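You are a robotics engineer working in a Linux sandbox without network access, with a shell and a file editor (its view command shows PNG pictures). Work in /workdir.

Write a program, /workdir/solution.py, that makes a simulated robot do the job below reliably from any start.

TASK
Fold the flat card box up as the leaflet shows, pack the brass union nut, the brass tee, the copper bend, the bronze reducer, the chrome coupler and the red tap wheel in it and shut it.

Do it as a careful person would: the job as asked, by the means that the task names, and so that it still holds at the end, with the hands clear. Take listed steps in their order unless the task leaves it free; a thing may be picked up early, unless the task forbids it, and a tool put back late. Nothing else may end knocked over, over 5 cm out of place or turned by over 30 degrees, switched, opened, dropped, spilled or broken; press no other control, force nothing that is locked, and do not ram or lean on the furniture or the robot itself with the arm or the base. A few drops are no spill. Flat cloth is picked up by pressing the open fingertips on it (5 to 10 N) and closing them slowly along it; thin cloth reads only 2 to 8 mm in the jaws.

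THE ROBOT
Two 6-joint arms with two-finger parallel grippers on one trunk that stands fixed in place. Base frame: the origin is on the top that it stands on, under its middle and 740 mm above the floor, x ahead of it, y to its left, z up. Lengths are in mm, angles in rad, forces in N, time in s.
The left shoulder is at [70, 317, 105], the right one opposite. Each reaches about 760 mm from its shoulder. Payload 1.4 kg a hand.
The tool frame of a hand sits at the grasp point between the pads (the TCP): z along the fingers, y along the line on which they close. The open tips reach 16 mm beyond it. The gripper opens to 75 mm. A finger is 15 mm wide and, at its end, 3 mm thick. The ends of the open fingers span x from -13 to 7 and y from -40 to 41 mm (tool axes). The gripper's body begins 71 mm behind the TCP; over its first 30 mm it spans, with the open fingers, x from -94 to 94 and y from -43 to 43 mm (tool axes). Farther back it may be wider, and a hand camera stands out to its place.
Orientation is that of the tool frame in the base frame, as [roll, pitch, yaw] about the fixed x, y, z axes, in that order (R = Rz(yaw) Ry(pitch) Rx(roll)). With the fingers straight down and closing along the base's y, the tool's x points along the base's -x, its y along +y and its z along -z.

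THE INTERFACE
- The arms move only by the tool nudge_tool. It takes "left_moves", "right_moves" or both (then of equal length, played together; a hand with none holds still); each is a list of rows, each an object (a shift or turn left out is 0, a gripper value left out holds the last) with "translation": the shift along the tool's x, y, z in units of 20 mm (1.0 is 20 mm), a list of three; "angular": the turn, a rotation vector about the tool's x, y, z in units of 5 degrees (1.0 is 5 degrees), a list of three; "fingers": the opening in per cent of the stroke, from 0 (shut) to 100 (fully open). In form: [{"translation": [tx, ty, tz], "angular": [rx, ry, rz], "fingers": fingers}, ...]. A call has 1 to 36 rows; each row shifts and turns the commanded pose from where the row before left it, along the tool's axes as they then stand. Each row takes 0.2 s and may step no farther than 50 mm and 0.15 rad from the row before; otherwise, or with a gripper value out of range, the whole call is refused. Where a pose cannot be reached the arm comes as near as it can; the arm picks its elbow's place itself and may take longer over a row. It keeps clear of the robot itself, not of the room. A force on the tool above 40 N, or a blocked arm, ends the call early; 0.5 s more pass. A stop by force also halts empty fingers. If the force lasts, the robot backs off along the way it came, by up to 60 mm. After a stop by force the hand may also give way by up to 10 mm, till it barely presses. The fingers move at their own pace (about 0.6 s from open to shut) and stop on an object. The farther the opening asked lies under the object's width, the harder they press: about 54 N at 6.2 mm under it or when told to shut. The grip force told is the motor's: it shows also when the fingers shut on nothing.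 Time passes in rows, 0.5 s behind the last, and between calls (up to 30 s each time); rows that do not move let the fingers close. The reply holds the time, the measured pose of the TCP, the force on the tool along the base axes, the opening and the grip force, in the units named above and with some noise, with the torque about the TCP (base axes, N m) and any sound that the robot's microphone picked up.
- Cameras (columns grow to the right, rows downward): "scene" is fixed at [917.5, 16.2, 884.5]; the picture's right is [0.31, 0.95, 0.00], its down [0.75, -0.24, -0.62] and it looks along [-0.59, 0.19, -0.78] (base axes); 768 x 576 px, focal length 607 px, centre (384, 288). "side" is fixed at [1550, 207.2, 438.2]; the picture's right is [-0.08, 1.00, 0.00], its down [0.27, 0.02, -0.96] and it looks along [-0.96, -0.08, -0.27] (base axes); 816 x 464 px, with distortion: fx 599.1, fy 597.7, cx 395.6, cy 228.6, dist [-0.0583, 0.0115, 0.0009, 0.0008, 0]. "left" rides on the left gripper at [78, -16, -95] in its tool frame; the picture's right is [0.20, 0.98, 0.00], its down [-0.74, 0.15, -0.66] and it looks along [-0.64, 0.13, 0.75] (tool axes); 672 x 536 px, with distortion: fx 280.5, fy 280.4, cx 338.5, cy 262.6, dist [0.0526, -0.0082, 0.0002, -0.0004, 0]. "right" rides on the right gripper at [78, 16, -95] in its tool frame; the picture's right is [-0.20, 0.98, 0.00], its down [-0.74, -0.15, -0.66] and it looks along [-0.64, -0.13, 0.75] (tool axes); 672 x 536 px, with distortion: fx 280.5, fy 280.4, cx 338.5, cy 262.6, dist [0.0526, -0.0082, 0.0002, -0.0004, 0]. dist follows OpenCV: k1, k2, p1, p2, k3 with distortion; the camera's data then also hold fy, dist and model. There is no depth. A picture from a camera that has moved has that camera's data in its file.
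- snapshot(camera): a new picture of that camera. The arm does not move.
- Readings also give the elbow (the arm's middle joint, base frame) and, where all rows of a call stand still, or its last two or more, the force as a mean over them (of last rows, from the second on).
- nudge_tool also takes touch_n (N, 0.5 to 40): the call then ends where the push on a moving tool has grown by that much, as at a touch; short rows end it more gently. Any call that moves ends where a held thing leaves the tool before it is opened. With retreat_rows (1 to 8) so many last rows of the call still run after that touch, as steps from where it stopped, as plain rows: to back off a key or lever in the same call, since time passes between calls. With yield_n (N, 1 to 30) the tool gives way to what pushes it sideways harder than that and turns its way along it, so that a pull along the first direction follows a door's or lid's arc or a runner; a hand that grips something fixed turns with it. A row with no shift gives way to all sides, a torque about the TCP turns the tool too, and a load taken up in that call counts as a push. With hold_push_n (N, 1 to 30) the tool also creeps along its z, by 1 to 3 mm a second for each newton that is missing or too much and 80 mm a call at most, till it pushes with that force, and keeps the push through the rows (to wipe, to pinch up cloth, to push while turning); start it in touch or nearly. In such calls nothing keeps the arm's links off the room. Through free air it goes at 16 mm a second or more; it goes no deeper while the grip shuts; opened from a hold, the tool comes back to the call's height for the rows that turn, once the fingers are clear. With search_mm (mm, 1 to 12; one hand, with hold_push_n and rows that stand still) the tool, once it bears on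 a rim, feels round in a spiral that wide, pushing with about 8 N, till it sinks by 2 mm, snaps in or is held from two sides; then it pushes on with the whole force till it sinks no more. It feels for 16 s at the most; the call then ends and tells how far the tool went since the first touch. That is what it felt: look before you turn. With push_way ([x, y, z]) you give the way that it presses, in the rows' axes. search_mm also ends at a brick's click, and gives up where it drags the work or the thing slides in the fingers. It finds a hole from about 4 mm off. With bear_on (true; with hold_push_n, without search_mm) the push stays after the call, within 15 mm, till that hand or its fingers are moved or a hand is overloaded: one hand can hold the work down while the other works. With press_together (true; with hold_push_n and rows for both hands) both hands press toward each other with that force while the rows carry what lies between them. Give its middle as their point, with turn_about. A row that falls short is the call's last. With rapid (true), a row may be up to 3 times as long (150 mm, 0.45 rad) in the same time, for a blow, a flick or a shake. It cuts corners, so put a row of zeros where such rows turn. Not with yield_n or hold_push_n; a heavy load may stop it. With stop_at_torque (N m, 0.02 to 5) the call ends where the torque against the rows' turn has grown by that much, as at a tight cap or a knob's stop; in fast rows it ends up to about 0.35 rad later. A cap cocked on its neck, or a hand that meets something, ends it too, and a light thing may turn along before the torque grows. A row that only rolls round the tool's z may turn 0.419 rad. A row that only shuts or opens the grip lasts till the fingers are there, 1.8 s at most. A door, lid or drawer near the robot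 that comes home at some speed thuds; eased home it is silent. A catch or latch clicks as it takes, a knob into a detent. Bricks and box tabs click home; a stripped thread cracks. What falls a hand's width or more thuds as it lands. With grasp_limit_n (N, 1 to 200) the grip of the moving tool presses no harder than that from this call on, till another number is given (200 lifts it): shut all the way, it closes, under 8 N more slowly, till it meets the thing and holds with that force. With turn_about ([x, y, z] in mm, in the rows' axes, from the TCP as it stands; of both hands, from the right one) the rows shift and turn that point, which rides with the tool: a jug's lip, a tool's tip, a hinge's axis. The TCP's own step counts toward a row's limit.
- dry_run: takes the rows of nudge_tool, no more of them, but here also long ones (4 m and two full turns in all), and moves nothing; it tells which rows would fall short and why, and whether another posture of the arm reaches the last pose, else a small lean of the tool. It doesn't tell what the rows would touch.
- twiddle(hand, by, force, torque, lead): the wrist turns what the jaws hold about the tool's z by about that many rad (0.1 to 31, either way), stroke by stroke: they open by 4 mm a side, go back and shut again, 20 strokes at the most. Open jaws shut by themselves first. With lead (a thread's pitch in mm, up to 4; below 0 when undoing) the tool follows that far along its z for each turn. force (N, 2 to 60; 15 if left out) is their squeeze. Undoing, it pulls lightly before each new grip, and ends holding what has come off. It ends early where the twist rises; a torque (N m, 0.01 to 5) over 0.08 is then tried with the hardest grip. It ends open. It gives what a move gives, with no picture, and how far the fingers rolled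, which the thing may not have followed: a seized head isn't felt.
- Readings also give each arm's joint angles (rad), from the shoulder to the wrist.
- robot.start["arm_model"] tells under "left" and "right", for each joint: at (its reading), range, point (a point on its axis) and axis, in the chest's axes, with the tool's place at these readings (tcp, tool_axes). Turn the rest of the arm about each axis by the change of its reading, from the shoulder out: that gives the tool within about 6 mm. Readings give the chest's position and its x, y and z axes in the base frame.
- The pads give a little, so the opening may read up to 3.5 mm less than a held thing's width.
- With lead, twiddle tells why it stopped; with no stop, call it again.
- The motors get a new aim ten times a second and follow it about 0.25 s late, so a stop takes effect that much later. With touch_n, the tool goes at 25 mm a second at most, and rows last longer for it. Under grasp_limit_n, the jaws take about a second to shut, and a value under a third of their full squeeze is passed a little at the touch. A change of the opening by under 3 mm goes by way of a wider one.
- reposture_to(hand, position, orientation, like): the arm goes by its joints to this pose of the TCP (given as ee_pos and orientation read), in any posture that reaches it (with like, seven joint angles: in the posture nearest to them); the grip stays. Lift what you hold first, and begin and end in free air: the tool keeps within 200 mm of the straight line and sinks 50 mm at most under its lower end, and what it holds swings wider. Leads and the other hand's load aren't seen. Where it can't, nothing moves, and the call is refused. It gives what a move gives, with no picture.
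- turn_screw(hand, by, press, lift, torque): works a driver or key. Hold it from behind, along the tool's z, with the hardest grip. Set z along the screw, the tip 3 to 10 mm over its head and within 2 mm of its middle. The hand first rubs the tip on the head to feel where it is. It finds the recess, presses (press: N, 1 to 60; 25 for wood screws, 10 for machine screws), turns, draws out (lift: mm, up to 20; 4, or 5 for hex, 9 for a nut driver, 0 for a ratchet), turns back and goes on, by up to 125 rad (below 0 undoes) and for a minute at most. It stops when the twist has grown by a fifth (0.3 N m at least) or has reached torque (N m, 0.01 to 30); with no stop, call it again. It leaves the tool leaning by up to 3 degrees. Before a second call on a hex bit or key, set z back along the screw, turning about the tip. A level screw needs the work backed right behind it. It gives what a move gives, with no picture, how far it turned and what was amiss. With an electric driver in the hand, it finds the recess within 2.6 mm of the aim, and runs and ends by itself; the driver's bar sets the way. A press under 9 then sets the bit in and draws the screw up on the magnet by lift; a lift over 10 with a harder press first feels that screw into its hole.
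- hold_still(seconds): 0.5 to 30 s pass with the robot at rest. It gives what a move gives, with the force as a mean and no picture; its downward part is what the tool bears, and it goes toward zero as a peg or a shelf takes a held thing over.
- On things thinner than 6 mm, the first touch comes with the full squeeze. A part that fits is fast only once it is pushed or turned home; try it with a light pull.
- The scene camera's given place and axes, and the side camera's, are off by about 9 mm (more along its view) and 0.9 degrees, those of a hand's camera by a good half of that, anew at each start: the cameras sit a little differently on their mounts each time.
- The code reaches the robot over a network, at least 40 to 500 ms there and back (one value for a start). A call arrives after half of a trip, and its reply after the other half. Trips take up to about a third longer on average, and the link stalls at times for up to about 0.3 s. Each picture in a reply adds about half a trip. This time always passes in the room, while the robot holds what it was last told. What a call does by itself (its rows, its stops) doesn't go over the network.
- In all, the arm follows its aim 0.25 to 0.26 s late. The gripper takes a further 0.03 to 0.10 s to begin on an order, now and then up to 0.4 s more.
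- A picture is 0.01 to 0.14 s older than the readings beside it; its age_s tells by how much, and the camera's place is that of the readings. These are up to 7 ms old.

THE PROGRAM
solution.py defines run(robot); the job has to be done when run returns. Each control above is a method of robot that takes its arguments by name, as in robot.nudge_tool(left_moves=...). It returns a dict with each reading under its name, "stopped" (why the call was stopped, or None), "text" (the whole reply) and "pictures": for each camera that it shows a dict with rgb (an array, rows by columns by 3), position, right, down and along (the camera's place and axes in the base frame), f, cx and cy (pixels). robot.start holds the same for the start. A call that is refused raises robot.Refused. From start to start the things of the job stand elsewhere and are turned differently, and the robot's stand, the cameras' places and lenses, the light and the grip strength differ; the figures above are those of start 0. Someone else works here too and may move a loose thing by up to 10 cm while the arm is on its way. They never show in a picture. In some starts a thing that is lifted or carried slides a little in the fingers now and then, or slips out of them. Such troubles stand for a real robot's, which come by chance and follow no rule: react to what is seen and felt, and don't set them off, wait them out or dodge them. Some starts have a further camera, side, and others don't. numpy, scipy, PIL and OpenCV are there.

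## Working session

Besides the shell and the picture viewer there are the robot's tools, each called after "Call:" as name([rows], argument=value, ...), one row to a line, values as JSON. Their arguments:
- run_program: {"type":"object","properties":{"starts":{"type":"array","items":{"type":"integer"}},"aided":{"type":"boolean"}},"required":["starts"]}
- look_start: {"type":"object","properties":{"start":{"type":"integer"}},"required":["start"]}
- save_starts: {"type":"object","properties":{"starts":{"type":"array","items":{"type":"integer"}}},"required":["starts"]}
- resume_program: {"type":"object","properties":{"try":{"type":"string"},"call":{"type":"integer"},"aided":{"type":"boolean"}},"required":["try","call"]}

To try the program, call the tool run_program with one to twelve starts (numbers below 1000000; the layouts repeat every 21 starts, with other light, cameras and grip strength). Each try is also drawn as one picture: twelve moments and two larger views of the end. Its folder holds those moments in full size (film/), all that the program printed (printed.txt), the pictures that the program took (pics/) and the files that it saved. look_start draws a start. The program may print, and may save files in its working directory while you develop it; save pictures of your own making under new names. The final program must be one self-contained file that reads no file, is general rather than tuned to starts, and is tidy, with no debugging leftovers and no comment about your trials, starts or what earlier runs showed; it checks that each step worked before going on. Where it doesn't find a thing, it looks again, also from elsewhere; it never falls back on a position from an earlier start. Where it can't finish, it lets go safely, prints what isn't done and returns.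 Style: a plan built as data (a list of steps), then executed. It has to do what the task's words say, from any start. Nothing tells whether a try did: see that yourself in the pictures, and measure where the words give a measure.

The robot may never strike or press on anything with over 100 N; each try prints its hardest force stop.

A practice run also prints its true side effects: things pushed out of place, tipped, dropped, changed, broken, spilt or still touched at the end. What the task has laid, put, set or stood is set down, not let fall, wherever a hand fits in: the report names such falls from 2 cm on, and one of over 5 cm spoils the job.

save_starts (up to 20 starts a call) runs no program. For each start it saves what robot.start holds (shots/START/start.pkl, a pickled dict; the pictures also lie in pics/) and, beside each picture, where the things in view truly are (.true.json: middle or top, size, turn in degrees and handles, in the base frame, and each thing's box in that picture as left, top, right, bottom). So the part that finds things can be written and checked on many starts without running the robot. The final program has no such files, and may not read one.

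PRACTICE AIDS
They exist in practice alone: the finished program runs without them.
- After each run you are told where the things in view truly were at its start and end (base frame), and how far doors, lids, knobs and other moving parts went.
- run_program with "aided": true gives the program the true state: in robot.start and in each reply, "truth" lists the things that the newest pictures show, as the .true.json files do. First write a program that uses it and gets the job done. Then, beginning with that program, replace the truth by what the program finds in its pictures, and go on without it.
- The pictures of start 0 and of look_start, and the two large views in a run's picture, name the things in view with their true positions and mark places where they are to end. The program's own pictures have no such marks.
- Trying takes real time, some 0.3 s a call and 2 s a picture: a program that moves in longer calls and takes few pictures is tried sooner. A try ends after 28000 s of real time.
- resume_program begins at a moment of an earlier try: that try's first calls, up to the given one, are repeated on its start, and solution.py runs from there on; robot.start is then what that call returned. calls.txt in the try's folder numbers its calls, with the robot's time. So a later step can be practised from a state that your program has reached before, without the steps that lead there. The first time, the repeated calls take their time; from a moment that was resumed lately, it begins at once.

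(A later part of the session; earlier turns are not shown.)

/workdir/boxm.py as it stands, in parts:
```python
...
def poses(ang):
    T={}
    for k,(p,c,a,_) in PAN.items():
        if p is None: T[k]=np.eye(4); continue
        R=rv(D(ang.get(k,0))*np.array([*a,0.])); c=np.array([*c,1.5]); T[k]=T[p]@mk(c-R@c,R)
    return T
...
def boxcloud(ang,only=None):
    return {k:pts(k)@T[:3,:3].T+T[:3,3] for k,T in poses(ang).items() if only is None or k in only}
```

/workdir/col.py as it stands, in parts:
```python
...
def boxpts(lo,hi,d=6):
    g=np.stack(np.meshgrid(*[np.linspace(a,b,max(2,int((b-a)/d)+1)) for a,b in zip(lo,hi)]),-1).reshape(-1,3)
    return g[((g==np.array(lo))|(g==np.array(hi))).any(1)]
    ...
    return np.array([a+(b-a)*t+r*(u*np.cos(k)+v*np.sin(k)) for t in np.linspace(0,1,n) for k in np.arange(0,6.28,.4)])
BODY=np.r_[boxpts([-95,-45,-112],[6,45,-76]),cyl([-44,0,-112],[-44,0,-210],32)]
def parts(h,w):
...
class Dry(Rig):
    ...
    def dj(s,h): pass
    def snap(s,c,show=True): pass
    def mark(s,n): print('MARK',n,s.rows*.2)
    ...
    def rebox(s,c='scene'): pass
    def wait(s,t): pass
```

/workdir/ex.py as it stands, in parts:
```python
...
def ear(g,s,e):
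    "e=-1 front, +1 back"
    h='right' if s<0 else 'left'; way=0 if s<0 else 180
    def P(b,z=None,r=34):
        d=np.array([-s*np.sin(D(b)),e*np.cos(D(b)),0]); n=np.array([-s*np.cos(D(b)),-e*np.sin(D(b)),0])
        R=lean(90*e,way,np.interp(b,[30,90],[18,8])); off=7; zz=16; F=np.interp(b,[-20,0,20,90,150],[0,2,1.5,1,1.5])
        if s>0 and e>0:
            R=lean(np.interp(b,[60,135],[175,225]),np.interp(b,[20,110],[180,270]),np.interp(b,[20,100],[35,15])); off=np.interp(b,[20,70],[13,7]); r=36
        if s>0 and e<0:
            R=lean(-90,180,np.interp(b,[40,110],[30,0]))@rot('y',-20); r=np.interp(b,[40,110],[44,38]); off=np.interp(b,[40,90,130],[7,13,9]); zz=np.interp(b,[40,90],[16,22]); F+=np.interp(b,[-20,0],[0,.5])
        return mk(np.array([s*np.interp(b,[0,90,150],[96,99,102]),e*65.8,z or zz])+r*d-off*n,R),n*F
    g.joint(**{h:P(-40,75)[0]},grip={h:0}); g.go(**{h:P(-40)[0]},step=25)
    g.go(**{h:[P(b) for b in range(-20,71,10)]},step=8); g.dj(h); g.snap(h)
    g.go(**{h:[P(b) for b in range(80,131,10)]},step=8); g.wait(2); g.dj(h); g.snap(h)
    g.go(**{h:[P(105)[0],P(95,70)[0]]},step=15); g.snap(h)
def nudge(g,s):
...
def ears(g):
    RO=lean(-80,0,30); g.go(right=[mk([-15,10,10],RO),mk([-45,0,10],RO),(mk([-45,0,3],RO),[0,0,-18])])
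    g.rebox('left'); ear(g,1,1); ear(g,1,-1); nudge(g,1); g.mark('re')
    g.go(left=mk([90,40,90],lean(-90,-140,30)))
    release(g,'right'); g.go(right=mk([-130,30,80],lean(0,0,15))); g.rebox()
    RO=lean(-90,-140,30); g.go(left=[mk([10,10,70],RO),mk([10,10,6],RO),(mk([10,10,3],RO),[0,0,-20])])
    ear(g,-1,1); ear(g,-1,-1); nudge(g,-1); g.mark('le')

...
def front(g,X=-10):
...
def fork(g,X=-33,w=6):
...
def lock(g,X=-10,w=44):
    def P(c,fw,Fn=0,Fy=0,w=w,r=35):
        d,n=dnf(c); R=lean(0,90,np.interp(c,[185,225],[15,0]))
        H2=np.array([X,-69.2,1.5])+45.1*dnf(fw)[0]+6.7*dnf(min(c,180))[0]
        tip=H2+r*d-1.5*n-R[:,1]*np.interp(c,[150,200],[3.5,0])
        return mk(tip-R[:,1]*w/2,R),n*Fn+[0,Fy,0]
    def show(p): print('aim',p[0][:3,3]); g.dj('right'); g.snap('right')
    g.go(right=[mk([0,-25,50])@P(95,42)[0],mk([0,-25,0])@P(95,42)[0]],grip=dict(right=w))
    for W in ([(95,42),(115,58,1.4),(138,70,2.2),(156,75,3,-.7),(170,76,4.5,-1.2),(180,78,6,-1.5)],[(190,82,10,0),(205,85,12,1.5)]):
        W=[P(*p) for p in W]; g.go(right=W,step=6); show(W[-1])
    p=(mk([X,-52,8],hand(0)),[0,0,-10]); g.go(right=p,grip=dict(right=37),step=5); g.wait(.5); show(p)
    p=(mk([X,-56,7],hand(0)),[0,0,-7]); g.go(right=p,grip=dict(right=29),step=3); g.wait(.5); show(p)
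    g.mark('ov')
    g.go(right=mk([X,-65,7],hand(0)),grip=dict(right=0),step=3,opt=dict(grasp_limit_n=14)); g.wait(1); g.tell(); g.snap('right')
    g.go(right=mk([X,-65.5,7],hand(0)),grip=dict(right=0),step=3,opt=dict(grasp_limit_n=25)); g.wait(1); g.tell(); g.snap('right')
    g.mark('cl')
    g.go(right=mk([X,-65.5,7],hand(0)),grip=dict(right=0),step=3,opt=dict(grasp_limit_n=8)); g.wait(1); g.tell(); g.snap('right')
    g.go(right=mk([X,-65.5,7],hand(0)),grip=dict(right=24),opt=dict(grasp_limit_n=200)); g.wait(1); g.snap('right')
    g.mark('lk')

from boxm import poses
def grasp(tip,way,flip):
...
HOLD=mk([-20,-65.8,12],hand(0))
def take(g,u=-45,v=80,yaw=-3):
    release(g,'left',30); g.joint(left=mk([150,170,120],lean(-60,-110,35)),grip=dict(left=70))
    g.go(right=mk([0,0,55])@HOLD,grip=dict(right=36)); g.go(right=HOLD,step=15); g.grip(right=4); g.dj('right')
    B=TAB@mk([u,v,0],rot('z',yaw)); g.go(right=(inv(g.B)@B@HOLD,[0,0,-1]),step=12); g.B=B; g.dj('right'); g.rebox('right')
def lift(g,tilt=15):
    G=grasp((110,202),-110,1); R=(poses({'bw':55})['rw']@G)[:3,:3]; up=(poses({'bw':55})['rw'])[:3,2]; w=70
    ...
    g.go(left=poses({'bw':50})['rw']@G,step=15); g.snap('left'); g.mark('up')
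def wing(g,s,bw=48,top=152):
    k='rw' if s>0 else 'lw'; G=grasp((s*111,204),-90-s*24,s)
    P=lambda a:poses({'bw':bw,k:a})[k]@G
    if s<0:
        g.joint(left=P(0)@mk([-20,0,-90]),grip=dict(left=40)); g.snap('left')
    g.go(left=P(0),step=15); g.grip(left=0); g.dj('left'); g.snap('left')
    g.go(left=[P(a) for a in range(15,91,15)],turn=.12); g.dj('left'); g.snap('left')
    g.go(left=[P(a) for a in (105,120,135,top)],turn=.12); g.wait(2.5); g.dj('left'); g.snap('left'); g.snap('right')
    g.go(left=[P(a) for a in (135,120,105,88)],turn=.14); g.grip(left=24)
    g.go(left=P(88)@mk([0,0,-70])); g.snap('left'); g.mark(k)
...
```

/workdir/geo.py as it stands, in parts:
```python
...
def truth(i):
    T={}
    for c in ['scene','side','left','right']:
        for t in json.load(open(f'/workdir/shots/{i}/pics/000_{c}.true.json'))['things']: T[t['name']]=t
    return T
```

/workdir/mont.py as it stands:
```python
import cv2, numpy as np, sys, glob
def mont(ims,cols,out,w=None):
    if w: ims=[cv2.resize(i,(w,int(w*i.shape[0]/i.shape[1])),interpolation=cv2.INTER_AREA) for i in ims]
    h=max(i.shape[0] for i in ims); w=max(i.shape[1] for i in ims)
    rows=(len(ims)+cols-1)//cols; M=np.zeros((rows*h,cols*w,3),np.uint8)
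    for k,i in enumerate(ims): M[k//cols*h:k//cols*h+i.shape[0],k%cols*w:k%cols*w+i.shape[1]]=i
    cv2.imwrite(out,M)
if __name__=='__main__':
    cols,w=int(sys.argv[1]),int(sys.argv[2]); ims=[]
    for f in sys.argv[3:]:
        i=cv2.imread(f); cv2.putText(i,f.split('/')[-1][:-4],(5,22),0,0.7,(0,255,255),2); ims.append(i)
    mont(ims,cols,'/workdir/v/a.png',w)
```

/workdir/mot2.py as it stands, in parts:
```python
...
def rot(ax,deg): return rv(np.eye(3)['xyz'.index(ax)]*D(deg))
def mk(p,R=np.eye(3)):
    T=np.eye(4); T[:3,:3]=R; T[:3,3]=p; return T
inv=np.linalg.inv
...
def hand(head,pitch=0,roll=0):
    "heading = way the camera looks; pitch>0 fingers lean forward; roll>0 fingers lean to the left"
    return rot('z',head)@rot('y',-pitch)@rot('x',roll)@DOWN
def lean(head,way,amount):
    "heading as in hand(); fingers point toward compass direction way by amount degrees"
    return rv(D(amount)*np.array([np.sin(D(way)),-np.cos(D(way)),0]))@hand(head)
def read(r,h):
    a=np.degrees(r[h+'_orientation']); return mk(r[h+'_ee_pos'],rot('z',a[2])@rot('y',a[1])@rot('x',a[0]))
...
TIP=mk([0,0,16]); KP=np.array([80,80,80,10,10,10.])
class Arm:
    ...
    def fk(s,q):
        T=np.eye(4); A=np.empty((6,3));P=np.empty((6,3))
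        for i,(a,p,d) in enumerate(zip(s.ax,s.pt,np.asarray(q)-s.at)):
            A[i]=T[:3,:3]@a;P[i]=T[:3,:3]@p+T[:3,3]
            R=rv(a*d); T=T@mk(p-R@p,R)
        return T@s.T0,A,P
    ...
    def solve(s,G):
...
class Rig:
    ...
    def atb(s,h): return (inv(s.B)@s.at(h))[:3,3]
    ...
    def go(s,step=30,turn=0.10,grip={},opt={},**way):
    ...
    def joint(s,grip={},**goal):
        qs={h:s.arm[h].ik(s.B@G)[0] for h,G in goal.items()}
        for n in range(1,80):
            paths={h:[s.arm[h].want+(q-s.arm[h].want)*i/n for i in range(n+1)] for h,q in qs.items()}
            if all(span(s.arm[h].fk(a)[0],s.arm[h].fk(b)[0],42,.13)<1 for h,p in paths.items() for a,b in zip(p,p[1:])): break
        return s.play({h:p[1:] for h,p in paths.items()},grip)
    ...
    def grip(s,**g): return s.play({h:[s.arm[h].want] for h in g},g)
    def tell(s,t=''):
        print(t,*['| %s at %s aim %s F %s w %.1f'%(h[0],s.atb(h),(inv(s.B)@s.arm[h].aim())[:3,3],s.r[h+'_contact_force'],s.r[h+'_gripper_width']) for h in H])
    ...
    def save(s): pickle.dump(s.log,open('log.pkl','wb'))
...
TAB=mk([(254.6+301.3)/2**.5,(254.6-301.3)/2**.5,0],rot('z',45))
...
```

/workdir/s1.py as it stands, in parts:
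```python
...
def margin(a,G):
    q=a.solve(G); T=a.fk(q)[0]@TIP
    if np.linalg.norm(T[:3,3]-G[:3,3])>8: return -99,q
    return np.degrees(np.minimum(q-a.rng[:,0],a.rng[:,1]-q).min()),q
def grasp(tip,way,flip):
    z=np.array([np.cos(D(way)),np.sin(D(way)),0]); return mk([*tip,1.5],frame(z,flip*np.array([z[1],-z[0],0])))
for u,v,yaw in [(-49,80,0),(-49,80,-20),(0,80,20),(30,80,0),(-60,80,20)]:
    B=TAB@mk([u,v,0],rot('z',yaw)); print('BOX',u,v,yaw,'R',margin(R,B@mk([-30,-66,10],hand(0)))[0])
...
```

```bash
cd /workdir && cat > s4.py <<'E'
from geo import *
TABi=None
from mot2 import *
N=['brass union nut','brass tee','copper bend','bronze reducer','chrome coupler','red tap wheel']
for i in range(20):
    T=truth(i); P=np.array([T[n]['centre'][:2] for n in N if n in T]); c=P.mean(0); yaw=[T[n]['yaw'] for n in N if n in T][0]
    t=(inv(TAB)@[*c,0,1])[:2]; C=np.array([[sx*115,sy*85] for sx in(-1,1) for sy in(-1,1)])@rot('z',yaw-45)[:2,:2].T+t
    sh=T.get('pink t-shirt',{}).get('centre',[0,0])
    print(i,len(P),c.round(),yaw,'table',t.round(),'min u corner',C[C[:,0].argmin()].round(),'shirt',(inv(TAB)@[*sh[:2],0,1])[:2].round(),[k for k in T if 'box' not in k and k not in N and 'shirt' not in k])
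E
python3 s4.py
cat > s3.py <<'E'
exec(open('s1.py').read().split('for u,v,yaw')[0].replace('print(','('))
def pole(a,G):
    q=a.solve(G); T,A,P=a.fk(q); T=T@TIP
    X=np.r_[[(T@[x,y,z,1])[:3] for x,y,z in ((-95,45,-90),(-95,-45,-90),(96,0,-120),(-44,0,-150),(-44,0,-200))],P[3:5],[(P[2]+P[3])/2]]
    return (np.hypot(X[:,0],X[:,1])-[0,0,15,35,35,35,40,35]).min()
def score(W): return min(margin(L,x)[0] for x in W),min(pole(L,x) for x in W)
for k,s in (('rw',1),('lw',-1)):
    res=[]
    for u,yaw,tau,bw,lead in itertools.product((-45,-10,25),(-35,-20,-10,0,10),(40,50,60),(20,30,40),(0,30)):
        B=TAB@mk([u,82,0],rot('z',yaw)); G=grasp((s*108,200),-90-s*tau,s)
        W=[B@poses({'bw':bw,k:a})[k]@G for a in np.linspace(lead,158,5)]; W.append(W[0]@mk([0,0,-30]))
        m,p=score(W); res.append((round(min(m,(p-55)/2)),round(m),round(p),u,yaw,tau,bw,lead))
    res.sort(reverse=True); print(k,'(score,margin,pole,u,yaw,tau,bw,lead)'); 
    for lead in (0,30):
        for bw in (20,30,40): print('  ',[r for r in res if r[-1]==lead and r[-2]==bw][:3])
res=[]
for u,yaw,x,tau,flip,bw,lead in itertools.product((-45,-10,25),(-35,-20,0,20,35),(-50,0,50),(-60,-45,-30,0,30,45,60),(1,-1),(10,25),(0,)):
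    if tau*x<0: continue
    B=TAB@mk([u,82,0],rot('z',yaw)); G=grasp((x,252),-90+tau,flip)
    W=[B@poses({'bw':np.interp(a,[0,110],[45,bw]),'lf':a})['lf']@G for a in np.linspace(lead,112,4)]; W.append(W[0]@mk([0,0,-35]))
    m,p=score(W); res.append((round(min(m,(p-55)/2)),round(m),round(p),u,yaw,x,tau,flip,bw))
res.sort(reverse=True); print('flap (score,margin,pole,u,yaw,x,tau,flip,bw)')
for yaw in (-35,-20,0,20,35):
    for bw in (10,25): print('  ',[r for r in res if r[4]==yaw and r[-1]==bw][:3])
E
python3 s3.py
```

```text
0 6 [556. 348.] -96.0 table [385. 155.] min u corner [242. 148.] shirt [370. 416.] []
1 6 [579. 367.] -113.0 table [414. 151.] min u corner [276. 187.] shirt [370. 416.] []
2 6 [500. 238.] -39.0 table [267. 117.] min u corner [171. 222.] shirt [320. 415.] ['fittings tray']
3 6 [476. 298.] -44.0 table [292. 175.] min u corner [205. 289.] shirt [320. 415.] ['fittings tray']
4 6 [514. 327.] -166.0 table [340. 169.] min u corner [198. 156.] shirt [320. 415.] []
5 6 [512. 287.] -14.0 table [310. 142.] min u corner [178. 197.] shirt [320. 433.] []
6 6 [536. 342.] 157.0 table [366. 164.] min u corner [244. 239.] shirt [320. 419.] []
7 6 [517. 267.] -51.0 table [300. 125.] min u corner [203.  20.] shirt [320. 415.] ['fittings tray']
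8 6 [463. 232.] 146.0 table [237. 138.] min u corner [132. 235.] shirt [320. 415.] ['fittings tray']
9 6 [517. 242.] 35.0 table [282. 106.] min u corner [154.  43.] shirt [271. 415.] ['fittings tray']
10 6 [471. 308.] -125.0 table [296. 186.] min u corner [168. 250.] shirt [271. 415.] ['fittings tray']
11 6 [553. 360.] -74.0 table [391. 165.] min u corner [261. 105.] shirt [320. 418.] []
12 6 [543. 343.] -20.0 table [372. 160.] min u corner [246. 229.] shirt [317. 431.] []
13 6 [457. 184.] -41.0 table [199. 108.] min u corner [106. 217.] shirt [320. 415.] ['fittings tray']
14 6 [488. 228.] -37.0 table [251. 118.] min u corner [151. 220.] shirt [320. 415.] ['fittings tray']
15 6 [574. 301.] 32.0 table [364. 108.] min u corner [233.  51.] shirt [320. 423.] []
16 6 [505. 302.] 3.0 table [316. 157.] min u corner [174. 171.] shirt [320. 415.] ['fittings tray']
17 6 [447. 234.] 176.0 table [227. 151.] min u corner [ 87. 182.] shirt [220. 415.] ['fittings tray']
18 6 [493. 266.] 120.0 table [282. 141.] min u corner [170.  52.] shirt [370. 415.] ['fittings tray']
19 6 [540. 354.] 57.0 table [378. 170.] min u corner [248. 229.] shirt [320. 424.] []
rw (score,margin,pole,u,yaw,tau,bw,lead)
   [(7, 12, 69, -10, 10, 40, 20, 0), (7, 7, 108, 25, 10, 40, 20, 0), (7, 7, 83, -45, 0, 40, 20, 0)]
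   [(11, 13, 78, -10, 10, 40, 30, 0), (9, 9, 118, 25, 10, 40, 30, 0), (9, 9, 83, -45, 0, 40, 30, 0)]
   [(13, 13, 96, -10, 10, 40, 40, 0), (10, 10, 92, -45, 0, 40, 40, 0), (9, 9, 134, 25, 10, 40, 40, 0)]
   [(17, 17, 108, 25, 10, 40, 20, 30), (14, 18, 83, -45, 0, 40, 20, 30), (12, 12, 124, -10, 0, 40, 20, 30)]
   [(14, 15, 83, -45, 0, 40, 30, 30), (14, 14, 118, 25, 10, 40, 30, 30), (11, 18, 78, -10, 10, 40, 30, 30)]
   [(13, 13, 96, -10, 10, 40, 40, 30), (10, 10, 134, 25, 10, 40, 40, 30), (10, 10, 92, -45, 0, 40, 40, 30)]
lw (score,margin,pole,u,yaw,tau,bw,lead)
   [(14, 17, 83, -10, -20, 40, 20, 0), (14, 14, 113, 25, -20, 40, 20, 0), (9, 9, 80, 25, -20, 50, 20, 0)]
   [(15, 15, 89, 25, -20, 40, 30, 0), (9, 9, 107, -45, -35, 40, 30, 0), (3, 7, 60, 25, -20, 50, 30, 0)]
   [(8, 12, 71, 25, -20, 40, 40, 0), (7, 7, 73, -45, -35, 40, 40, 0), (2, 2, 111, -10, -35, 40, 40, 0)]
   [(16, 16, 109, 25, -20, 40, 20, 30), (15, 23, 86, -10, -20, 40, 20, 30), (10, 10, 140, -45, -35, 40, 20, 30)]
   [(14, 15, 83, 25, -20, 40, 30, 30), (9, 9, 111, -45, -35, 40, 30, 30), (3, 3, 143, -10, -35, 40, 30, 30)]
   [(7, 7, 76, -45, -35, 40, 40, 30), (2, 2, 110, -10, -35, 40, 40, 30), (-1, 12, 53, 25, -20, 40, 40, 30)]
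flap (score,margin,pole,u,yaw,x,tau,flip,bw)
   [(44, 44, 277, 25, -35, 50, 30, 1, 10), (41, 41, 258, -10, -35, 50, 30, 1, 10), (39, 39, 254, 25, -35, 0, 30, 1, 10)]
   [(28, 28, 244, 25, -35, 50, 45, 1, 25), (27, 27, 225, -10, -35, 50, 45, 1, 25), (25, 25, 269, 25, -35, 50, 30, 1, 25)]
   [(29, 29, 247, 25, -20, 50, 30, 1, 10), (23, 23, 212, -10, -20, 50, 30, 1, 10), (22, 22, 226, 25, -20, 50, 45, 1, 10)]
   [(14, 14, 226, 25, -20, 50, 45, 1, 25), (13, 13, 202, 25, -20, 50, 60, 1, 25), (11, 11, 121, -10, -20, 50, 60, -1, 25)]
   [(14, 14, 162, -45, 0, -50, -45, 1, 10), (12, 12, 122, -45, 0, -50, -30, 1, 10), (11, 11, 130, 25, 0, 50, 30, -1, 10)]
   [(-1, -1, 202, -45, 0, -50, -60, 1, 25), (-3, -3, 49, 25, 0, 50, 60, -1, 25), (-4, -4, 163, -45, 0, -50, -45, 1, 25)]
   [(21, 21, 102, -10, 20, -50, -45, -1, 10), (20, 20, 100, 25, 20, -50, -30, -1, 10), (18, 18, 118, -10, 20, 0, -30, -1, 10)]
   [(14, 14, 135, -10, 20, -50, -60, -1, 25), (14, 14, 102, -45, 20, -50, -60, -1, 25), (11, 11, 152, -45, 20, 0, -60, -1, 25)]
   [(22, 22, 101, 25, 35, 0, -45, -1, 10), (14, 14, 86, 25, 35, -50, -60, -1, 10), (12, 12, 105, -10, 35, 0, -60, -1, 10)]
   [(16, 16, 101, 25, 35, 0, -45, -1, 25), (14, 14, 86, 25, 35, -50, -60, -1, 25), (12, 15, 78, -45, 35, 0, -60, -1, 25)]
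```

```bash
cd /workdir && python3 - <<'E'
s=open('ex.py').read(); s=s[:s.index('def wing(g')]
s=s.replace("def take(g,u=-45,v=80,yaw=-3):","def shift(g,u,v,yaw):\n    B=TAB@mk([u,v,0],rot('z',yaw)); g.go(right=(inv(g.B)@B@HOLD,[0,0,-1]),step=12,turn=.08); g.B=B; g.go(right=(HOLD,[0,0,-5])); g.dj('right'); g.rebox('right')\ndef take(g,u=-45,v=82,yaw=0):")
s=s.replace("    B=TAB@mk([u,v,0],rot('z',yaw)); g.go(right=(inv(g.B)@B@HOLD,[0,0,-1]),step=12); g.B=B; g.dj('right'); g.rebox('right')\n","    shift(g,u,v,yaw)\n")
s+='''def wing(g,s,bw=46,low=32,top=158):
    k='rw' if s>0 else 'lw'; G=grasp((s*108,211),-90-s*40,s); lead=0 if s>0 else 20
    P=lambda a,b=None:poses({'bw':np.interp(a,[lead,70],[bw,low]) if b is None else b,k:a})[k]@G
    if s<0:
        shift(g,-45,82,-32)
        g.joint(left=P(lead)@mk([0,0,-45]),grip=dict(left=60)); g.snap('left')
    g.go(left=P(lead),step=15); g.grip(left=0); g.dj('left'); g.snap('left')
    g.go(left=[P(a) for a in np.linspace(lead,90,6)],turn=.12); g.dj('left'); g.snap('left')
    g.go(left=[P(a) for a in (105,120,135,147,top)],turn=.12); g.wait(2.5); g.dj('left'); g.snap('left'); g.snap('right')
    g.go(left=[P(a) for a in (140,120,105)]+[P(88,low+8)],turn=.14); g.grip(left=24)
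    g.go(left=P(88,low+8)@mk([0,0,-50])); g.snap('left'); g.mark(k)
def flap(g,bw=44,low=24,top=110):
    G=grasp((45,252),-90+38,1); P=lambda a,b=None:poses({'bw':np.interp(a,[0,110],[bw,low]) if b is None else b,'lf':a})['lf']@G
    g.joint(left=P(0)@mk([0,0,-60]),grip=dict(left=50)); g.snap('left')
    g.go(left=P(0),step=15); g.grip(left=0); g.dj('left'); g.snap('left')
    g.go(left=[P(a) for a in np.linspace(0,top,8)[1:]],turn=.1); g.wait(2); g.dj('left'); g.snap('left'); g.snap('right')
    g.go(left=[P(a) for a in (90,75,60)],turn=.14); g.grip(left=30)
    g.go(left=P(60)@mk([0,0,-55])); g.snap('left'); g.mark('lf')
'''
open('ex.py','w').write(s)
s=open('col.py').read().replace("boxpts([-95,-45,-112],[6,45,-76])","boxpts([-95,-44,-115],[6,44,-86])"); open('col.py','w').write(s)
E
cat > t.py <<'E'
from col import *; from ex import *
g=Dry(TAB@mk([-49,37.5,0],rot('z',5))); g.tell=lambda:0
g.joint(left=mk([3,105,3],lean(-100,-90,30)),right=mk([-10,-64.5,75],hand(0)),grip=dict(left=0))
A=dict(ls=89,rs=89,lfe=90,rfe=90,lbe=79,rbe=73,fw=90,wt=90,iw=90)
take(g); print('lift'); lift(g)
for s in (1,-1):
    g.avoid=boxcloud({**A,'bw':32},['lid','lf','rs','ls','rbe','lbe']); wing(g,s)
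g.avoid=boxcloud({**A,'bw':44,'rw':88,'lw':88},['lid','rw','lw','rs','ls','rbe','lbe']); flap(g)
E
python3 t.py | tail -n +15 | cut -c1-150
```

```text
   rows 6 hands (54, 'f2', 'arm', 0) table {'left': (104, 'arm', 0)} pole 264 box (1000000000.0,)
   rows 5 hands (110, 'f2', 'body', 0) table {'left': (78, 'f1', 4)} pole 257 box (1000000000.0,)
MARK up 18.8
   rows 4 hands (154, 'f2', 'body', 0) table {'left': (69, 'f1', 3)} pole 263 box (13, 'lid', 'f1', 'l', 3)
   rows 1 hands (189, 'f2', 'body', 0) table {'left': (77, 'body', 0)} pole 271 box (34, 'lid', 'f1', 'l', 0)
   rows 16 hands (148, 'f2', 'arm', 15) table {'left': (77, 'body', 0)} pole 248 box (13, 'lid', 'f1', 'l', 12)
   rows 13 hands (147, 'f2', 'arm', 0) table {'left': (79, 'f2', 12)} pole 82 box (0, 'lf', 'body', 'l', 12)
   rows 11 hands (121, 'body', 'arm', 10) table {'left': (80, 'f2', 0)} pole 94 box (1, 'lf', 'body', 'l', 0)
   rows 1 hands (120, 'f2', 'arm', 0) table {'left': (101, 'arm', 0)} pole 246 box (34, 'lid', 'f2', 'l', 0)
   rows 2 hands (125, 'body', 'arm', 0) table {'left': (101, 'arm', 0)} pole 247 box (52, 'lid', 'f2', 'l', 0)
MARK rw 28.400000000000002
   rows 9 hands (131, 'body', 'arm', 0) table {'right': (12, 'f2', 0)} pole 210 box (34, 'ls', 'f2', 'r', 8)
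   rows 2 hands (140, 'body', 'arm', 0) table {'right': (12, 'f2', 0)} pole 210 box (44, 'rs', 'f2', 'r', 0)
   rows 15 hands (138, 'f2', 'arm', 0) table {'left': (93, 'arm', 14)} pole 52 box (39, 'lid', 'f2', 'l', 6)
   rows 3 hands (166, 'f1', 'cam', 2) table {'left': (84, 'f2', 2)} pole 65 box (25, 'lid', 'f2', 'l', 2)
   rows 1 hands (174, 'body', 'cam', 0) table {'left': (91, 'arm', 0)} pole 65 box (38, 'lid', 'f2', 'l', 0)
   rows 16 hands (152, 'body', 'cam', 6) table {'left': (88, 'arm', 9)} pole 62 box (13, 'lid', 'f1', 'l', 12)
   rows 13 hands (150, 'f1', 'body', 3) table {'left': (79, 'f1', 12)} pole 175 box (1, 'lf', 'body', 'l', 12)
   rows 11 hands (132, 'f2', 'cam', 10) table {'left': (81, 'f1', 0)} pole 154 box (1, 'lf', 'body', 'l', 0)
   rows 1 hands (132, 'f2', 'cam', 0) table {'left': (97, 'arm', 0)} pole 154 box (33, 'lid', 'f1', 'l', 0)
   rows 2 hands (142, 'body', 'arm', 0) table {'left': (96, 'arm', 0)} pole 154 box (52, 'lid', 'f1', 'l', 0)
MARK lw 43.0
   rows 18 hands (150, 'body', 'arm', 0) table {'left': (79, 'arm', 17)} pole 170 box (22, 'lid', 'f1', 'l', 3)
   rows 4 hands (191, 'f2', 'arm', 3) table {'left': (80, 'arm', 0)} pole 225 box (26, 'lid', 'f1', 'l', 3)
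   rows 1 hands (212, 'f2', 'arm', 0) table {'left': (83, 'arm', 0)} pole 228 box (8, 'lid', 'f2', 'l', 0)
   rows 21 hands (66, 'arm', 'arm', 20) table {'left': (75, 'f2', 20)} pole 203 box (0, 'lid', 'f2', 'l', 18)
   rows 7 hands (78, 'arm', 'arm', 0) table {'left': (79, 'f2', 0)} pole 203 box (1, 'lid', 'f2', 'l', 0)
   rows 1 hands (171, 'body', 'arm', 0) table {'left': (93, 'arm', 0)} pole 210 box (1, 'lid', 'f2', 'l', 0)
   rows 2 hands (175, 'arm', 'arm', 0) table {'left': (92, 'arm', 0)} pole 180 box (3, 'lid', 'f2', 'l', 0)
MARK lf 53.800000000000004
```

```bash
cd /workdir && sed -i 's/grasp((45,252)/grasp((45,257)/' ex.py && cat > solution.py <<'E'
import sys; sys.path.insert(0,'/workdir')
from ex import *
def run(robot):
    g=Rig(robot,('032_start0','pr'))
    take(g); g.mark('tk'); lift(g); wing(g,1); wing(g,-1); flap(g)
    g.snap('scene'); g.save()
E
```

```text
(no output)
```

Call:
resume_program(try="032_start0", call=183, aided=true)

```text
start 0: the program ran to its end; ended at 409 s after 67 calls; force stops 0; side effects: carton front is still touched; carton inner is still touched; picture: runs/033_start0/film.png
truly, at the start (base frame, mm): flat card box middle [255.0, 144.0, 2.0], turned 40.0 degrees; brass union nut middle [527.0, 415.0, 12.0], turned -96.0 degrees; flat card box inside top [254.0, 145.0, 3.0], turned 40.0 degrees; brass tee middle [520.0, 353.0, 14.0], turned -96.0 degrees; copper bend middle [514.0, 283.0, 13.0], turned -96.0 degrees; bronze reducer middle [597.0, 408.0, 14.0], turned -96.0 degrees; chrome coupler middle [591.0, 346.0, 14.0], turned -96.0 degrees; red tap wheel middle [585.0, 284.0, 13.0], turned -96.0 degrees; pink t-shirt middle [361.0, 523.0, 35.0], its own corners (two of the hem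, then the upper outer ends) [[415.0, 462.0, 2.0], [349.0, 503.0, 1.0], [419.0, 604.0, 1.0], [353.0, 428.0, 3.0]], the middle of its top edge [334.0, 625.0, 2.0], 17% lying open; flat card box right lid wing middle [223.0, 353.0, 2.0], turned to 0.0 degrees (shut 90.0, open 0.0); flat card box lid flap middle [89.0, 344.0, 2.0], turned to 0.0 degrees (shut 90.0, open 0.0); flat card box lid middle [141.0, 281.0, 2.0], turned to -0.0 degrees (shut 90.0, open 0.0); flat card box right back ear middle [289.0, 290.0, 2.0], turned to 0.0 degrees (shut 90.0, open 0.0); flat card box inner wall middle [346.0, 34.0, 2.0], turned to 0.0 degrees (shut 90.0, open 0.0); flat card box back wall middle [197.0, 214.0, 2.0], turned to -0.0 degrees (shut 90.0, open 0.0); flat card box left front ear middle [224.0, -5.0, 2.0], turned to -0.0 degrees (shut 90.0, open 0.0)
truly, at the end (base frame, mm): flat card box middle [307.0, -9.0, 2.0], turned 12.0 degrees; brass union nut middle [527.0, 415.0, 12.0], turned -96.0 degrees; flat card box inside top [307.0, -7.0, 3.0], turned 12.0 degrees; brass tee middle [520.0, 353.0, 14.0], turned -96.0 degrees; copper bend middle [514.0, 283.0, 13.0], turned -96.0 degrees; bronze reducer middle [597.0, 408.0, 14.0], turned -96.0 degrees; chrome coupler middle [591.0, 346.0, 14.0], turned -96.0 degrees; red tap wheel middle [585.0, 284.0, 13.0], turned -96.0 degrees; flat card box front wall middle [322.0, -77.0, 24.0], turned to 89.9 degrees (shut 90.0, open 0.0); flat card box inner wall middle [321.0, -70.0, 25.0], turned to 93.4 degrees (shut 90.0, open 0.0); flat card box wall top middle [321.0, -73.0, 47.0], turned to 87.3 degrees (shut 90.0, open 0.0); flat card box left front ear middle [255.0, -88.0, 25.0], turned to 89.6 degrees (shut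 90.0, open 0.0); flat card box left side middle [213.0, -30.0, 24.0], turned to 89.1 degrees (shut 90.0, open 0.0); flat card box lid flap middle [256.0, 227.0, 72.0], turned to -0.0 degrees (shut 90.0, open 0.0); flat card box right side middle [402.0, 12.0, 24.0], turned to 89.1 degrees (shut 90.0, open 0.0); flat card box lid middle [271.0, 157.0, 33.0], turned to 29.0 degrees (shut 90.0, open 0.0)
truly, parts that move: flat card box right lid wing turns from 90 (shut) to 0 (open) degrees: 0 at the start, 0 to 1.4 on the way, 1.3 at the end; flat card box lid flap turns from 90 (shut) to 0 (open) degrees: 0 at the start, 0 to 0 on the way, -0 at the end; flat card box lid turns from 90 (shut) to 0 (open) degrees: -0 at the start, -0 to 29.1 on the way, 29 at the end; flat card box right back ear turns from 90 (shut) to 0 (open) degrees: 0 at the start, 0 to 73 on the way, 72.9 at the end; flat card box inner wall turns from 90 (shut) to 0 (open) degrees: 0 at the start, 0 to 104 on the way, 93.4 at the end; flat card box back wall turns from 90 (shut) to 0 (open) degrees: -0 at the start, -3.9 to -0 on the way, -0.1 at the end; flat card box left front ear turns from 90 (shut) to 0 (open) degrees: -0 at the start, -0 to 89.9 on the way, 89.6 at the end; flat card box front wall turns from 90 (shut) to 0 (open) degrees: 89.6 at the start, 89.3 to 90.5 on the way, 89.9 at the end
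 l 313 -12 3 43.0 1 iw=93 fw=90 wt=87 lfe=90(88) rfe=90(88) ls=89 lid=16
   l Fj [-0.6 -1.6 -1.3] told [ 1.3 -1.3 -0.1] at [114.6  25.6 155.4]
   r Fj [ 0.3  0.4 -3.6] told [-2.1  1.5 -4.6] at [-20.1 -70.    8.4]
    l 313 -12 2 43.0 0 iw=93 fw=90 wt=87 lfe=90(89) rfe=90(89) ls=89 rs=89 lbe=79
    s 313 -12 2 43.0 0 iw=93 fw=90 wt=87 lfe=90(89) rfe=90(89) ls=89 rs=89 lbe=79
    l 313 -11 2 43.0 0 iw=93 fw=90 wt=87 lfe=90(89) rlw=1 rfe=90(89) ls=89
MARK up call 205 t 338.5
   l Fj [1.1 0.7 1.4] told [ 0.4 -0.1 -0.3] at [109.7 167.4 103. ]
    l 313 -11 2 43.0 0 iw=93 fw=90 wt=87 lfe=90(89) rlw=1 rfe=90(89) ls=89
   l Fj [ 0.2 -0.7 -1.2] told [-1.5  1.3 -0.6] at [ 92.  181.9  90.6]
    l 313 -11 2 43.0 0 fw=90 iw=93 wt=87 lfe=90(89) rlw=1 ls=89 lid=29
   l Fj [ 2.6 -3.  -1.7] told [-0.3 -0.7 -0.2] at [ 76.1 188.1  79.7]
    l 313 -11 2 43.0 0 fw=90 iw=93 wt=87 lfe=90(89) rlw=1 lid=29 rfe=90(89)
    r 312 -11 2 43.0 0 fw=90 iw=93 wt=87 lfe=90(89) rlw=1 lid=29 rfe=90(89)
    l 312 -11 2 43.0 0 fw=90 iw=93 wt=87 lfe=90(89) rfe=90(89) ls=89 rs=89 rlw=1
MARK rw call 218 t 359.0
   r Fj [ 0.3 -0.1 -2.4] told [-3.1 -1.4 -4.3] at [-19.6 -67.3   8.5]
    r 307 -9 2 13.0 0 iw=93 fw=90 wt=87 lfe=90(89) rfe=90(89) ls=89 rs=89
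   table frame [-43.9  77.9] -32.0
    l 307 -9 2 13.0 0 iw=93 fw=90 wt=87 lfe=90(89) ls=89 rs=89 lbe=79
   l Fj [ 2.1 -1.5 -1.8] told [ 0.5 -0.1 -0.7] at [-106.6  165.3  106.1]
    l 307 -9 2 13.0 0 fw=90 iw=93 wt=87 lfe=90(89) rfe=90(89) ls=89 rs=89
   l Fj [-0.5 -0.3  1.2] told [ 1.4 -1.   1.2] at [-92.2 181.8  90. ]
    l 307 -9 2 13.0 0 fw=90 iw=93 wt=87 lfe=90(89) rfe=90(89) ls=89
   l Fj [ 0.5 -0.6  0.8] told [ 1.6  0.  -0.2] at [-75.7 188.2  81.2]
    l 307 -9 2 13.0 0 fw=90 iw=93 wt=87 lfe=90(89) lid=29 ls=89
    r 307 -9 2 13.0 0 fw=90 iw=93 wt=87 lfe=90(89) lid=29 ls=89
    l 307 -9 2 12.0 0 fw=90 iw=93 wt=87 lfe=90(89) ls=89 rs=89 lbe=79
MARK lw call 236 t 387.2
    l 307 -9 2 12.0 0 fw=90 iw=93 wt=87 lfe=90(89) ls=89 rs=89 lbe=79
   l Fj [-0.4  0.5  1.5] told [ 0.2 -1.2  0.2] at [ 43.8 203.3 125.4]
    l 307 -9 2 12.0 0 fw=90 iw=93 wt=87 lfe=90(89) ls=89 lid=29 rlw=1
   l Fj [-0.6 -0.6  1.1] told [ 0.3 -2.6 -0.1] at [ 44.8 216.3  82.9]
    l 307 -9 2 12.0 0 fw=90 iw=93 wt=87 lfe=90(89) lid=29 ls=89 rlw=1
    r 307 -9 2 12.0 0 fw=90 iw=93 wt=87 lfe=90(89) lid=29 ls=89 rlw=1
    l 307 -9 2 12.0 0 fw=90 iw=93 wt=87 lfe=90(89) ls=89 rs=89 lid=29
MARK lf call 249 t 408.3
    s 307 -9 2 12.0 0 fw=90 iw=93 wt=87 lfe=90(89) ls=89 rs=89 lid=29
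```

```bash
cd /workdir && head -22 runs/033_start0/printed.txt; ls runs/033_start0/pics/*.png | head -12; python3 mont.py 3 600 $(ls runs/033_start0/pics/*.png | head -6)
```

```text
   r Fj [-0.5 -0.3 -1.5] told [ 1.6  0.1 -2.8] at [-23.2 -67.6   7.8]
   r Fj [ 0.3  0.  -2.3] told [-2.8  0.9 -5.3] at [-21.8 -65.4   8. ]
    r 305 -8 2 45.0 0 iw=93 fw=90 wt=87 lfe=90(89) rfe=90(89) ls=89 rs=89
   table frame [-44.6  80. ] 0.0
MARK tk call 191 t 318.0
   r Fj [-0.3  0.6  1.2] told [ 2.7 -1.6  2.1] at [-19.8 -72.1  11. ]
    l 314 -11 20 44.0 14 iw=93 fw=90 wt=87 lfe=90(76) rfe=90(76) ls=89
    l 314 -11 20 44.0 14 fw=90 iw=93 wt=87 lfe=90(76) rfe=90(76) ls=89
   l Fj [-1.5 -4.  -1.3] told [ 1.9 -3.5  1.8] at [104.3 166.1  77.9]
    l 313 -12 3 43.0 1 iw=93 fw=90 wt=87 lfe=90(88) rfe=90(88) ls=89 lid=16
   l Fj [-0.6 -1.6 -1.3] told [ 1.3 -1.3 -0.1] at [114.6  25.6 155.4]
   r Fj [ 0.3  0.4 -3.6] told [-2.1  1.5 -4.6] at [-20.1 -70.    8.4]
    l 313 -12 2 43.0 0 iw=93 fw=90 wt=87 lfe=90(89) rfe=90(89) ls=89 rs=89 lbe=79
    s 313 -12 2 43.0 0 iw=93 fw=90 wt=87 lfe=90(89) rfe=90(89) ls=89 rs=89 lbe=79
    l 313 -11 2 43.0 0 iw=93 fw=90 wt=87 lfe=90(89) rlw=1 rfe=90(89) ls=89
MARK up call 205 t 338.5
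   l Fj [1.1 0.7 1.4] told [ 0.4 -0.1 -0.3] at [109.7 167.4 103. ]
    l 313 -11 2 43.0 0 iw=93 fw=90 wt=87 lfe=90(89) rlw=1 rfe=90(89) ls=89
   l Fj [ 0.2 -0.7 -1.2] told [-1.5  1.3 -0.6] at [ 92.  181.9  90.6]
    l 313 -11 2 43.0 0 fw=90 iw=93 wt=87 lfe=90(89) rlw=1 ls=89 lid=29
   l Fj [ 2.6 -3.  -1.7] told [-0.3 -0.7 -0.2] at [ 76.1 188.1  79.7]
    l 313 -11 2 43.0 0 fw=90 iw=93 wt=87 lfe=90(89) rlw=1 lid=29 rfe=90(89)
runs/033_start0/pics/231_right.png
runs/033_start0/pics/239_right.png
runs/033_start0/pics/243_left.png
runs/033_start0/pics/245_left.png
runs/033_start0/pics/247_left.png
runs/033_start0/pics/250_left.png
runs/033_start0/pics/251_scene.png
runs/033_start0/pics/254_left.png
runs/033_start0/pics/257_left.png
runs/033_start0/pics/259_left.png
runs/033_start0/pics/263_left.png
runs/033_start0/pics/264_right.png
```

View /workdir/v/a.png

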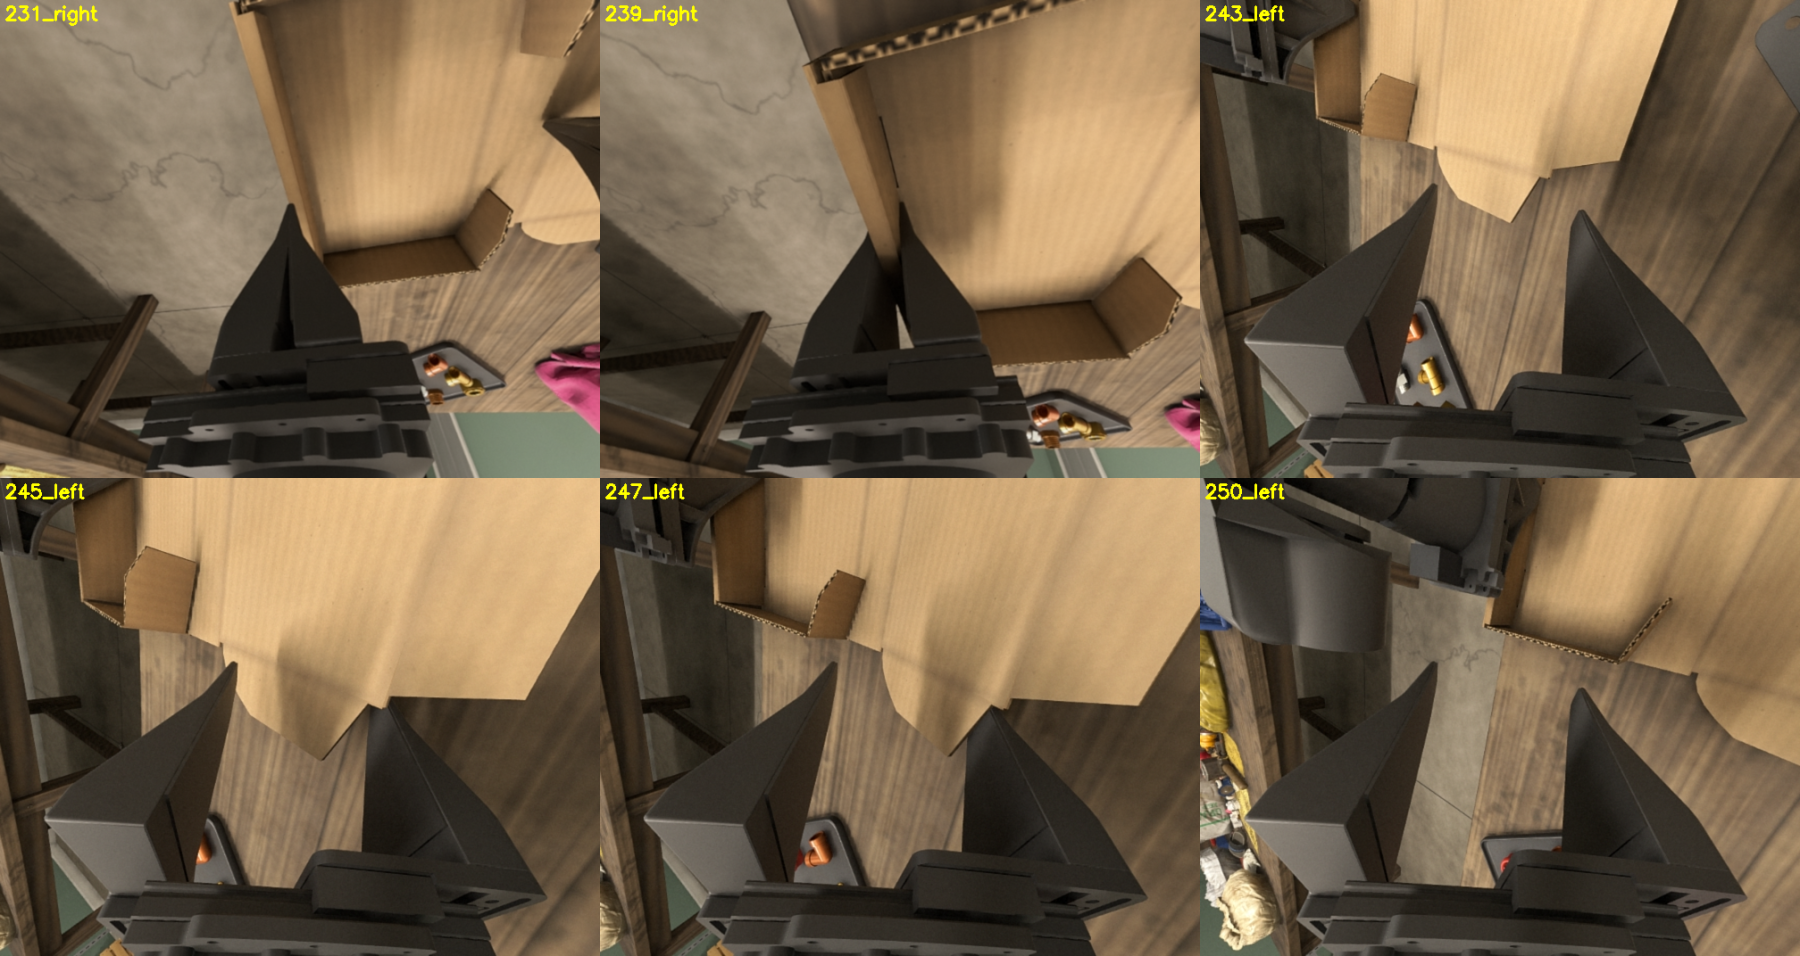

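```bash
cd /workdir && python3 - <<'E'
s=open('ex.py').read()
a=s.index("    p=(mk([X,-52,8],hand(0)),[0,0,-10])"); b=s.index("from boxm import poses")
s=s[:a]+'''    g.go(right=(mk([X,-54,12],hand(0)),[0,0,-8]),grip=dict(right=34),step=6)
    g.mark('ov')
    for i in range(3):
        g.go(right=(mk([X,-64,12],hand(0)),[0,0,-2]),grip=dict(right=9),step=4); g.wait(.5); g.tell(); g.snap('right')
        g.go(right=(mk([X,-59,6],hand(0)),[0,0,-8]),grip=dict(right=24),step=3); g.wait(.5); g.tell(); g.snap('right')
        if g.atb('right')[2]<12: break
    g.go(right=(mk([X,-65,6],hand(0)),[0,0,-3]),grip=dict(right=8),step=1.5); g.wait(.5); g.tell(); g.snap('right')
    g.grip(right=22); g.go(right=mk([X,-63,60],hand(0)),step=15); g.grip(right=0); g.snap('right')
    g.go(right=[mk([X,-65,50],hand(0)),(mk([X,-65,48],hand(0)),[0,0,-20])],step=5); g.wait(.5); g.dj('right')
    g.go(right=mk([X,-65,62],hand(0))); g.snap('right')
    g.mark('pr')

'''+s[b:]
s=s.replace("g.go(**{h:[P(b) for b in range(80,131,10)]},step=8); g.wait(2)","g.go(**{h:[P(b) for b in range(80,131 if e<0 else 171,10)]},step=8); g.wait(2)")
s=s.replace("F=np.interp(b,[-20,0,20,90,150],[0,2,1.5,1,1.5])","F=np.interp(b,[-20,0,20,90,150,170],[0,2,1.5,1,1.5,2.5])")
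s=s.replace("g.go(**{h:[P(105)[0],P(95,70)[0]]},step=15); g.snap(h)","g.go(**{h:[P(105)[0],P(95,70)[0]] if e<0 else [P(135)[0],P(110)[0],P(100,70)[0]]},step=15); g.snap(h)")
open('ex.py','w').write(s)
E
cat > solution.py <<'E'
import sys; sys.path.insert(0,'/workdir')
from ex import *
def run(robot):
    g=Rig(robot,('019_start0','rs'))
    ears(g); front(g); fork(g,-30); lock(g)
    take(g); g.mark('tk'); lift(g); g.save()
    if g.truth.get('flat card box back wall',{'now':40})['now']<20: return
    wing(g,1); wing(g,-1); flap(g)
    g.snap('scene'); g.save()
E
```

```text
(no output)
```

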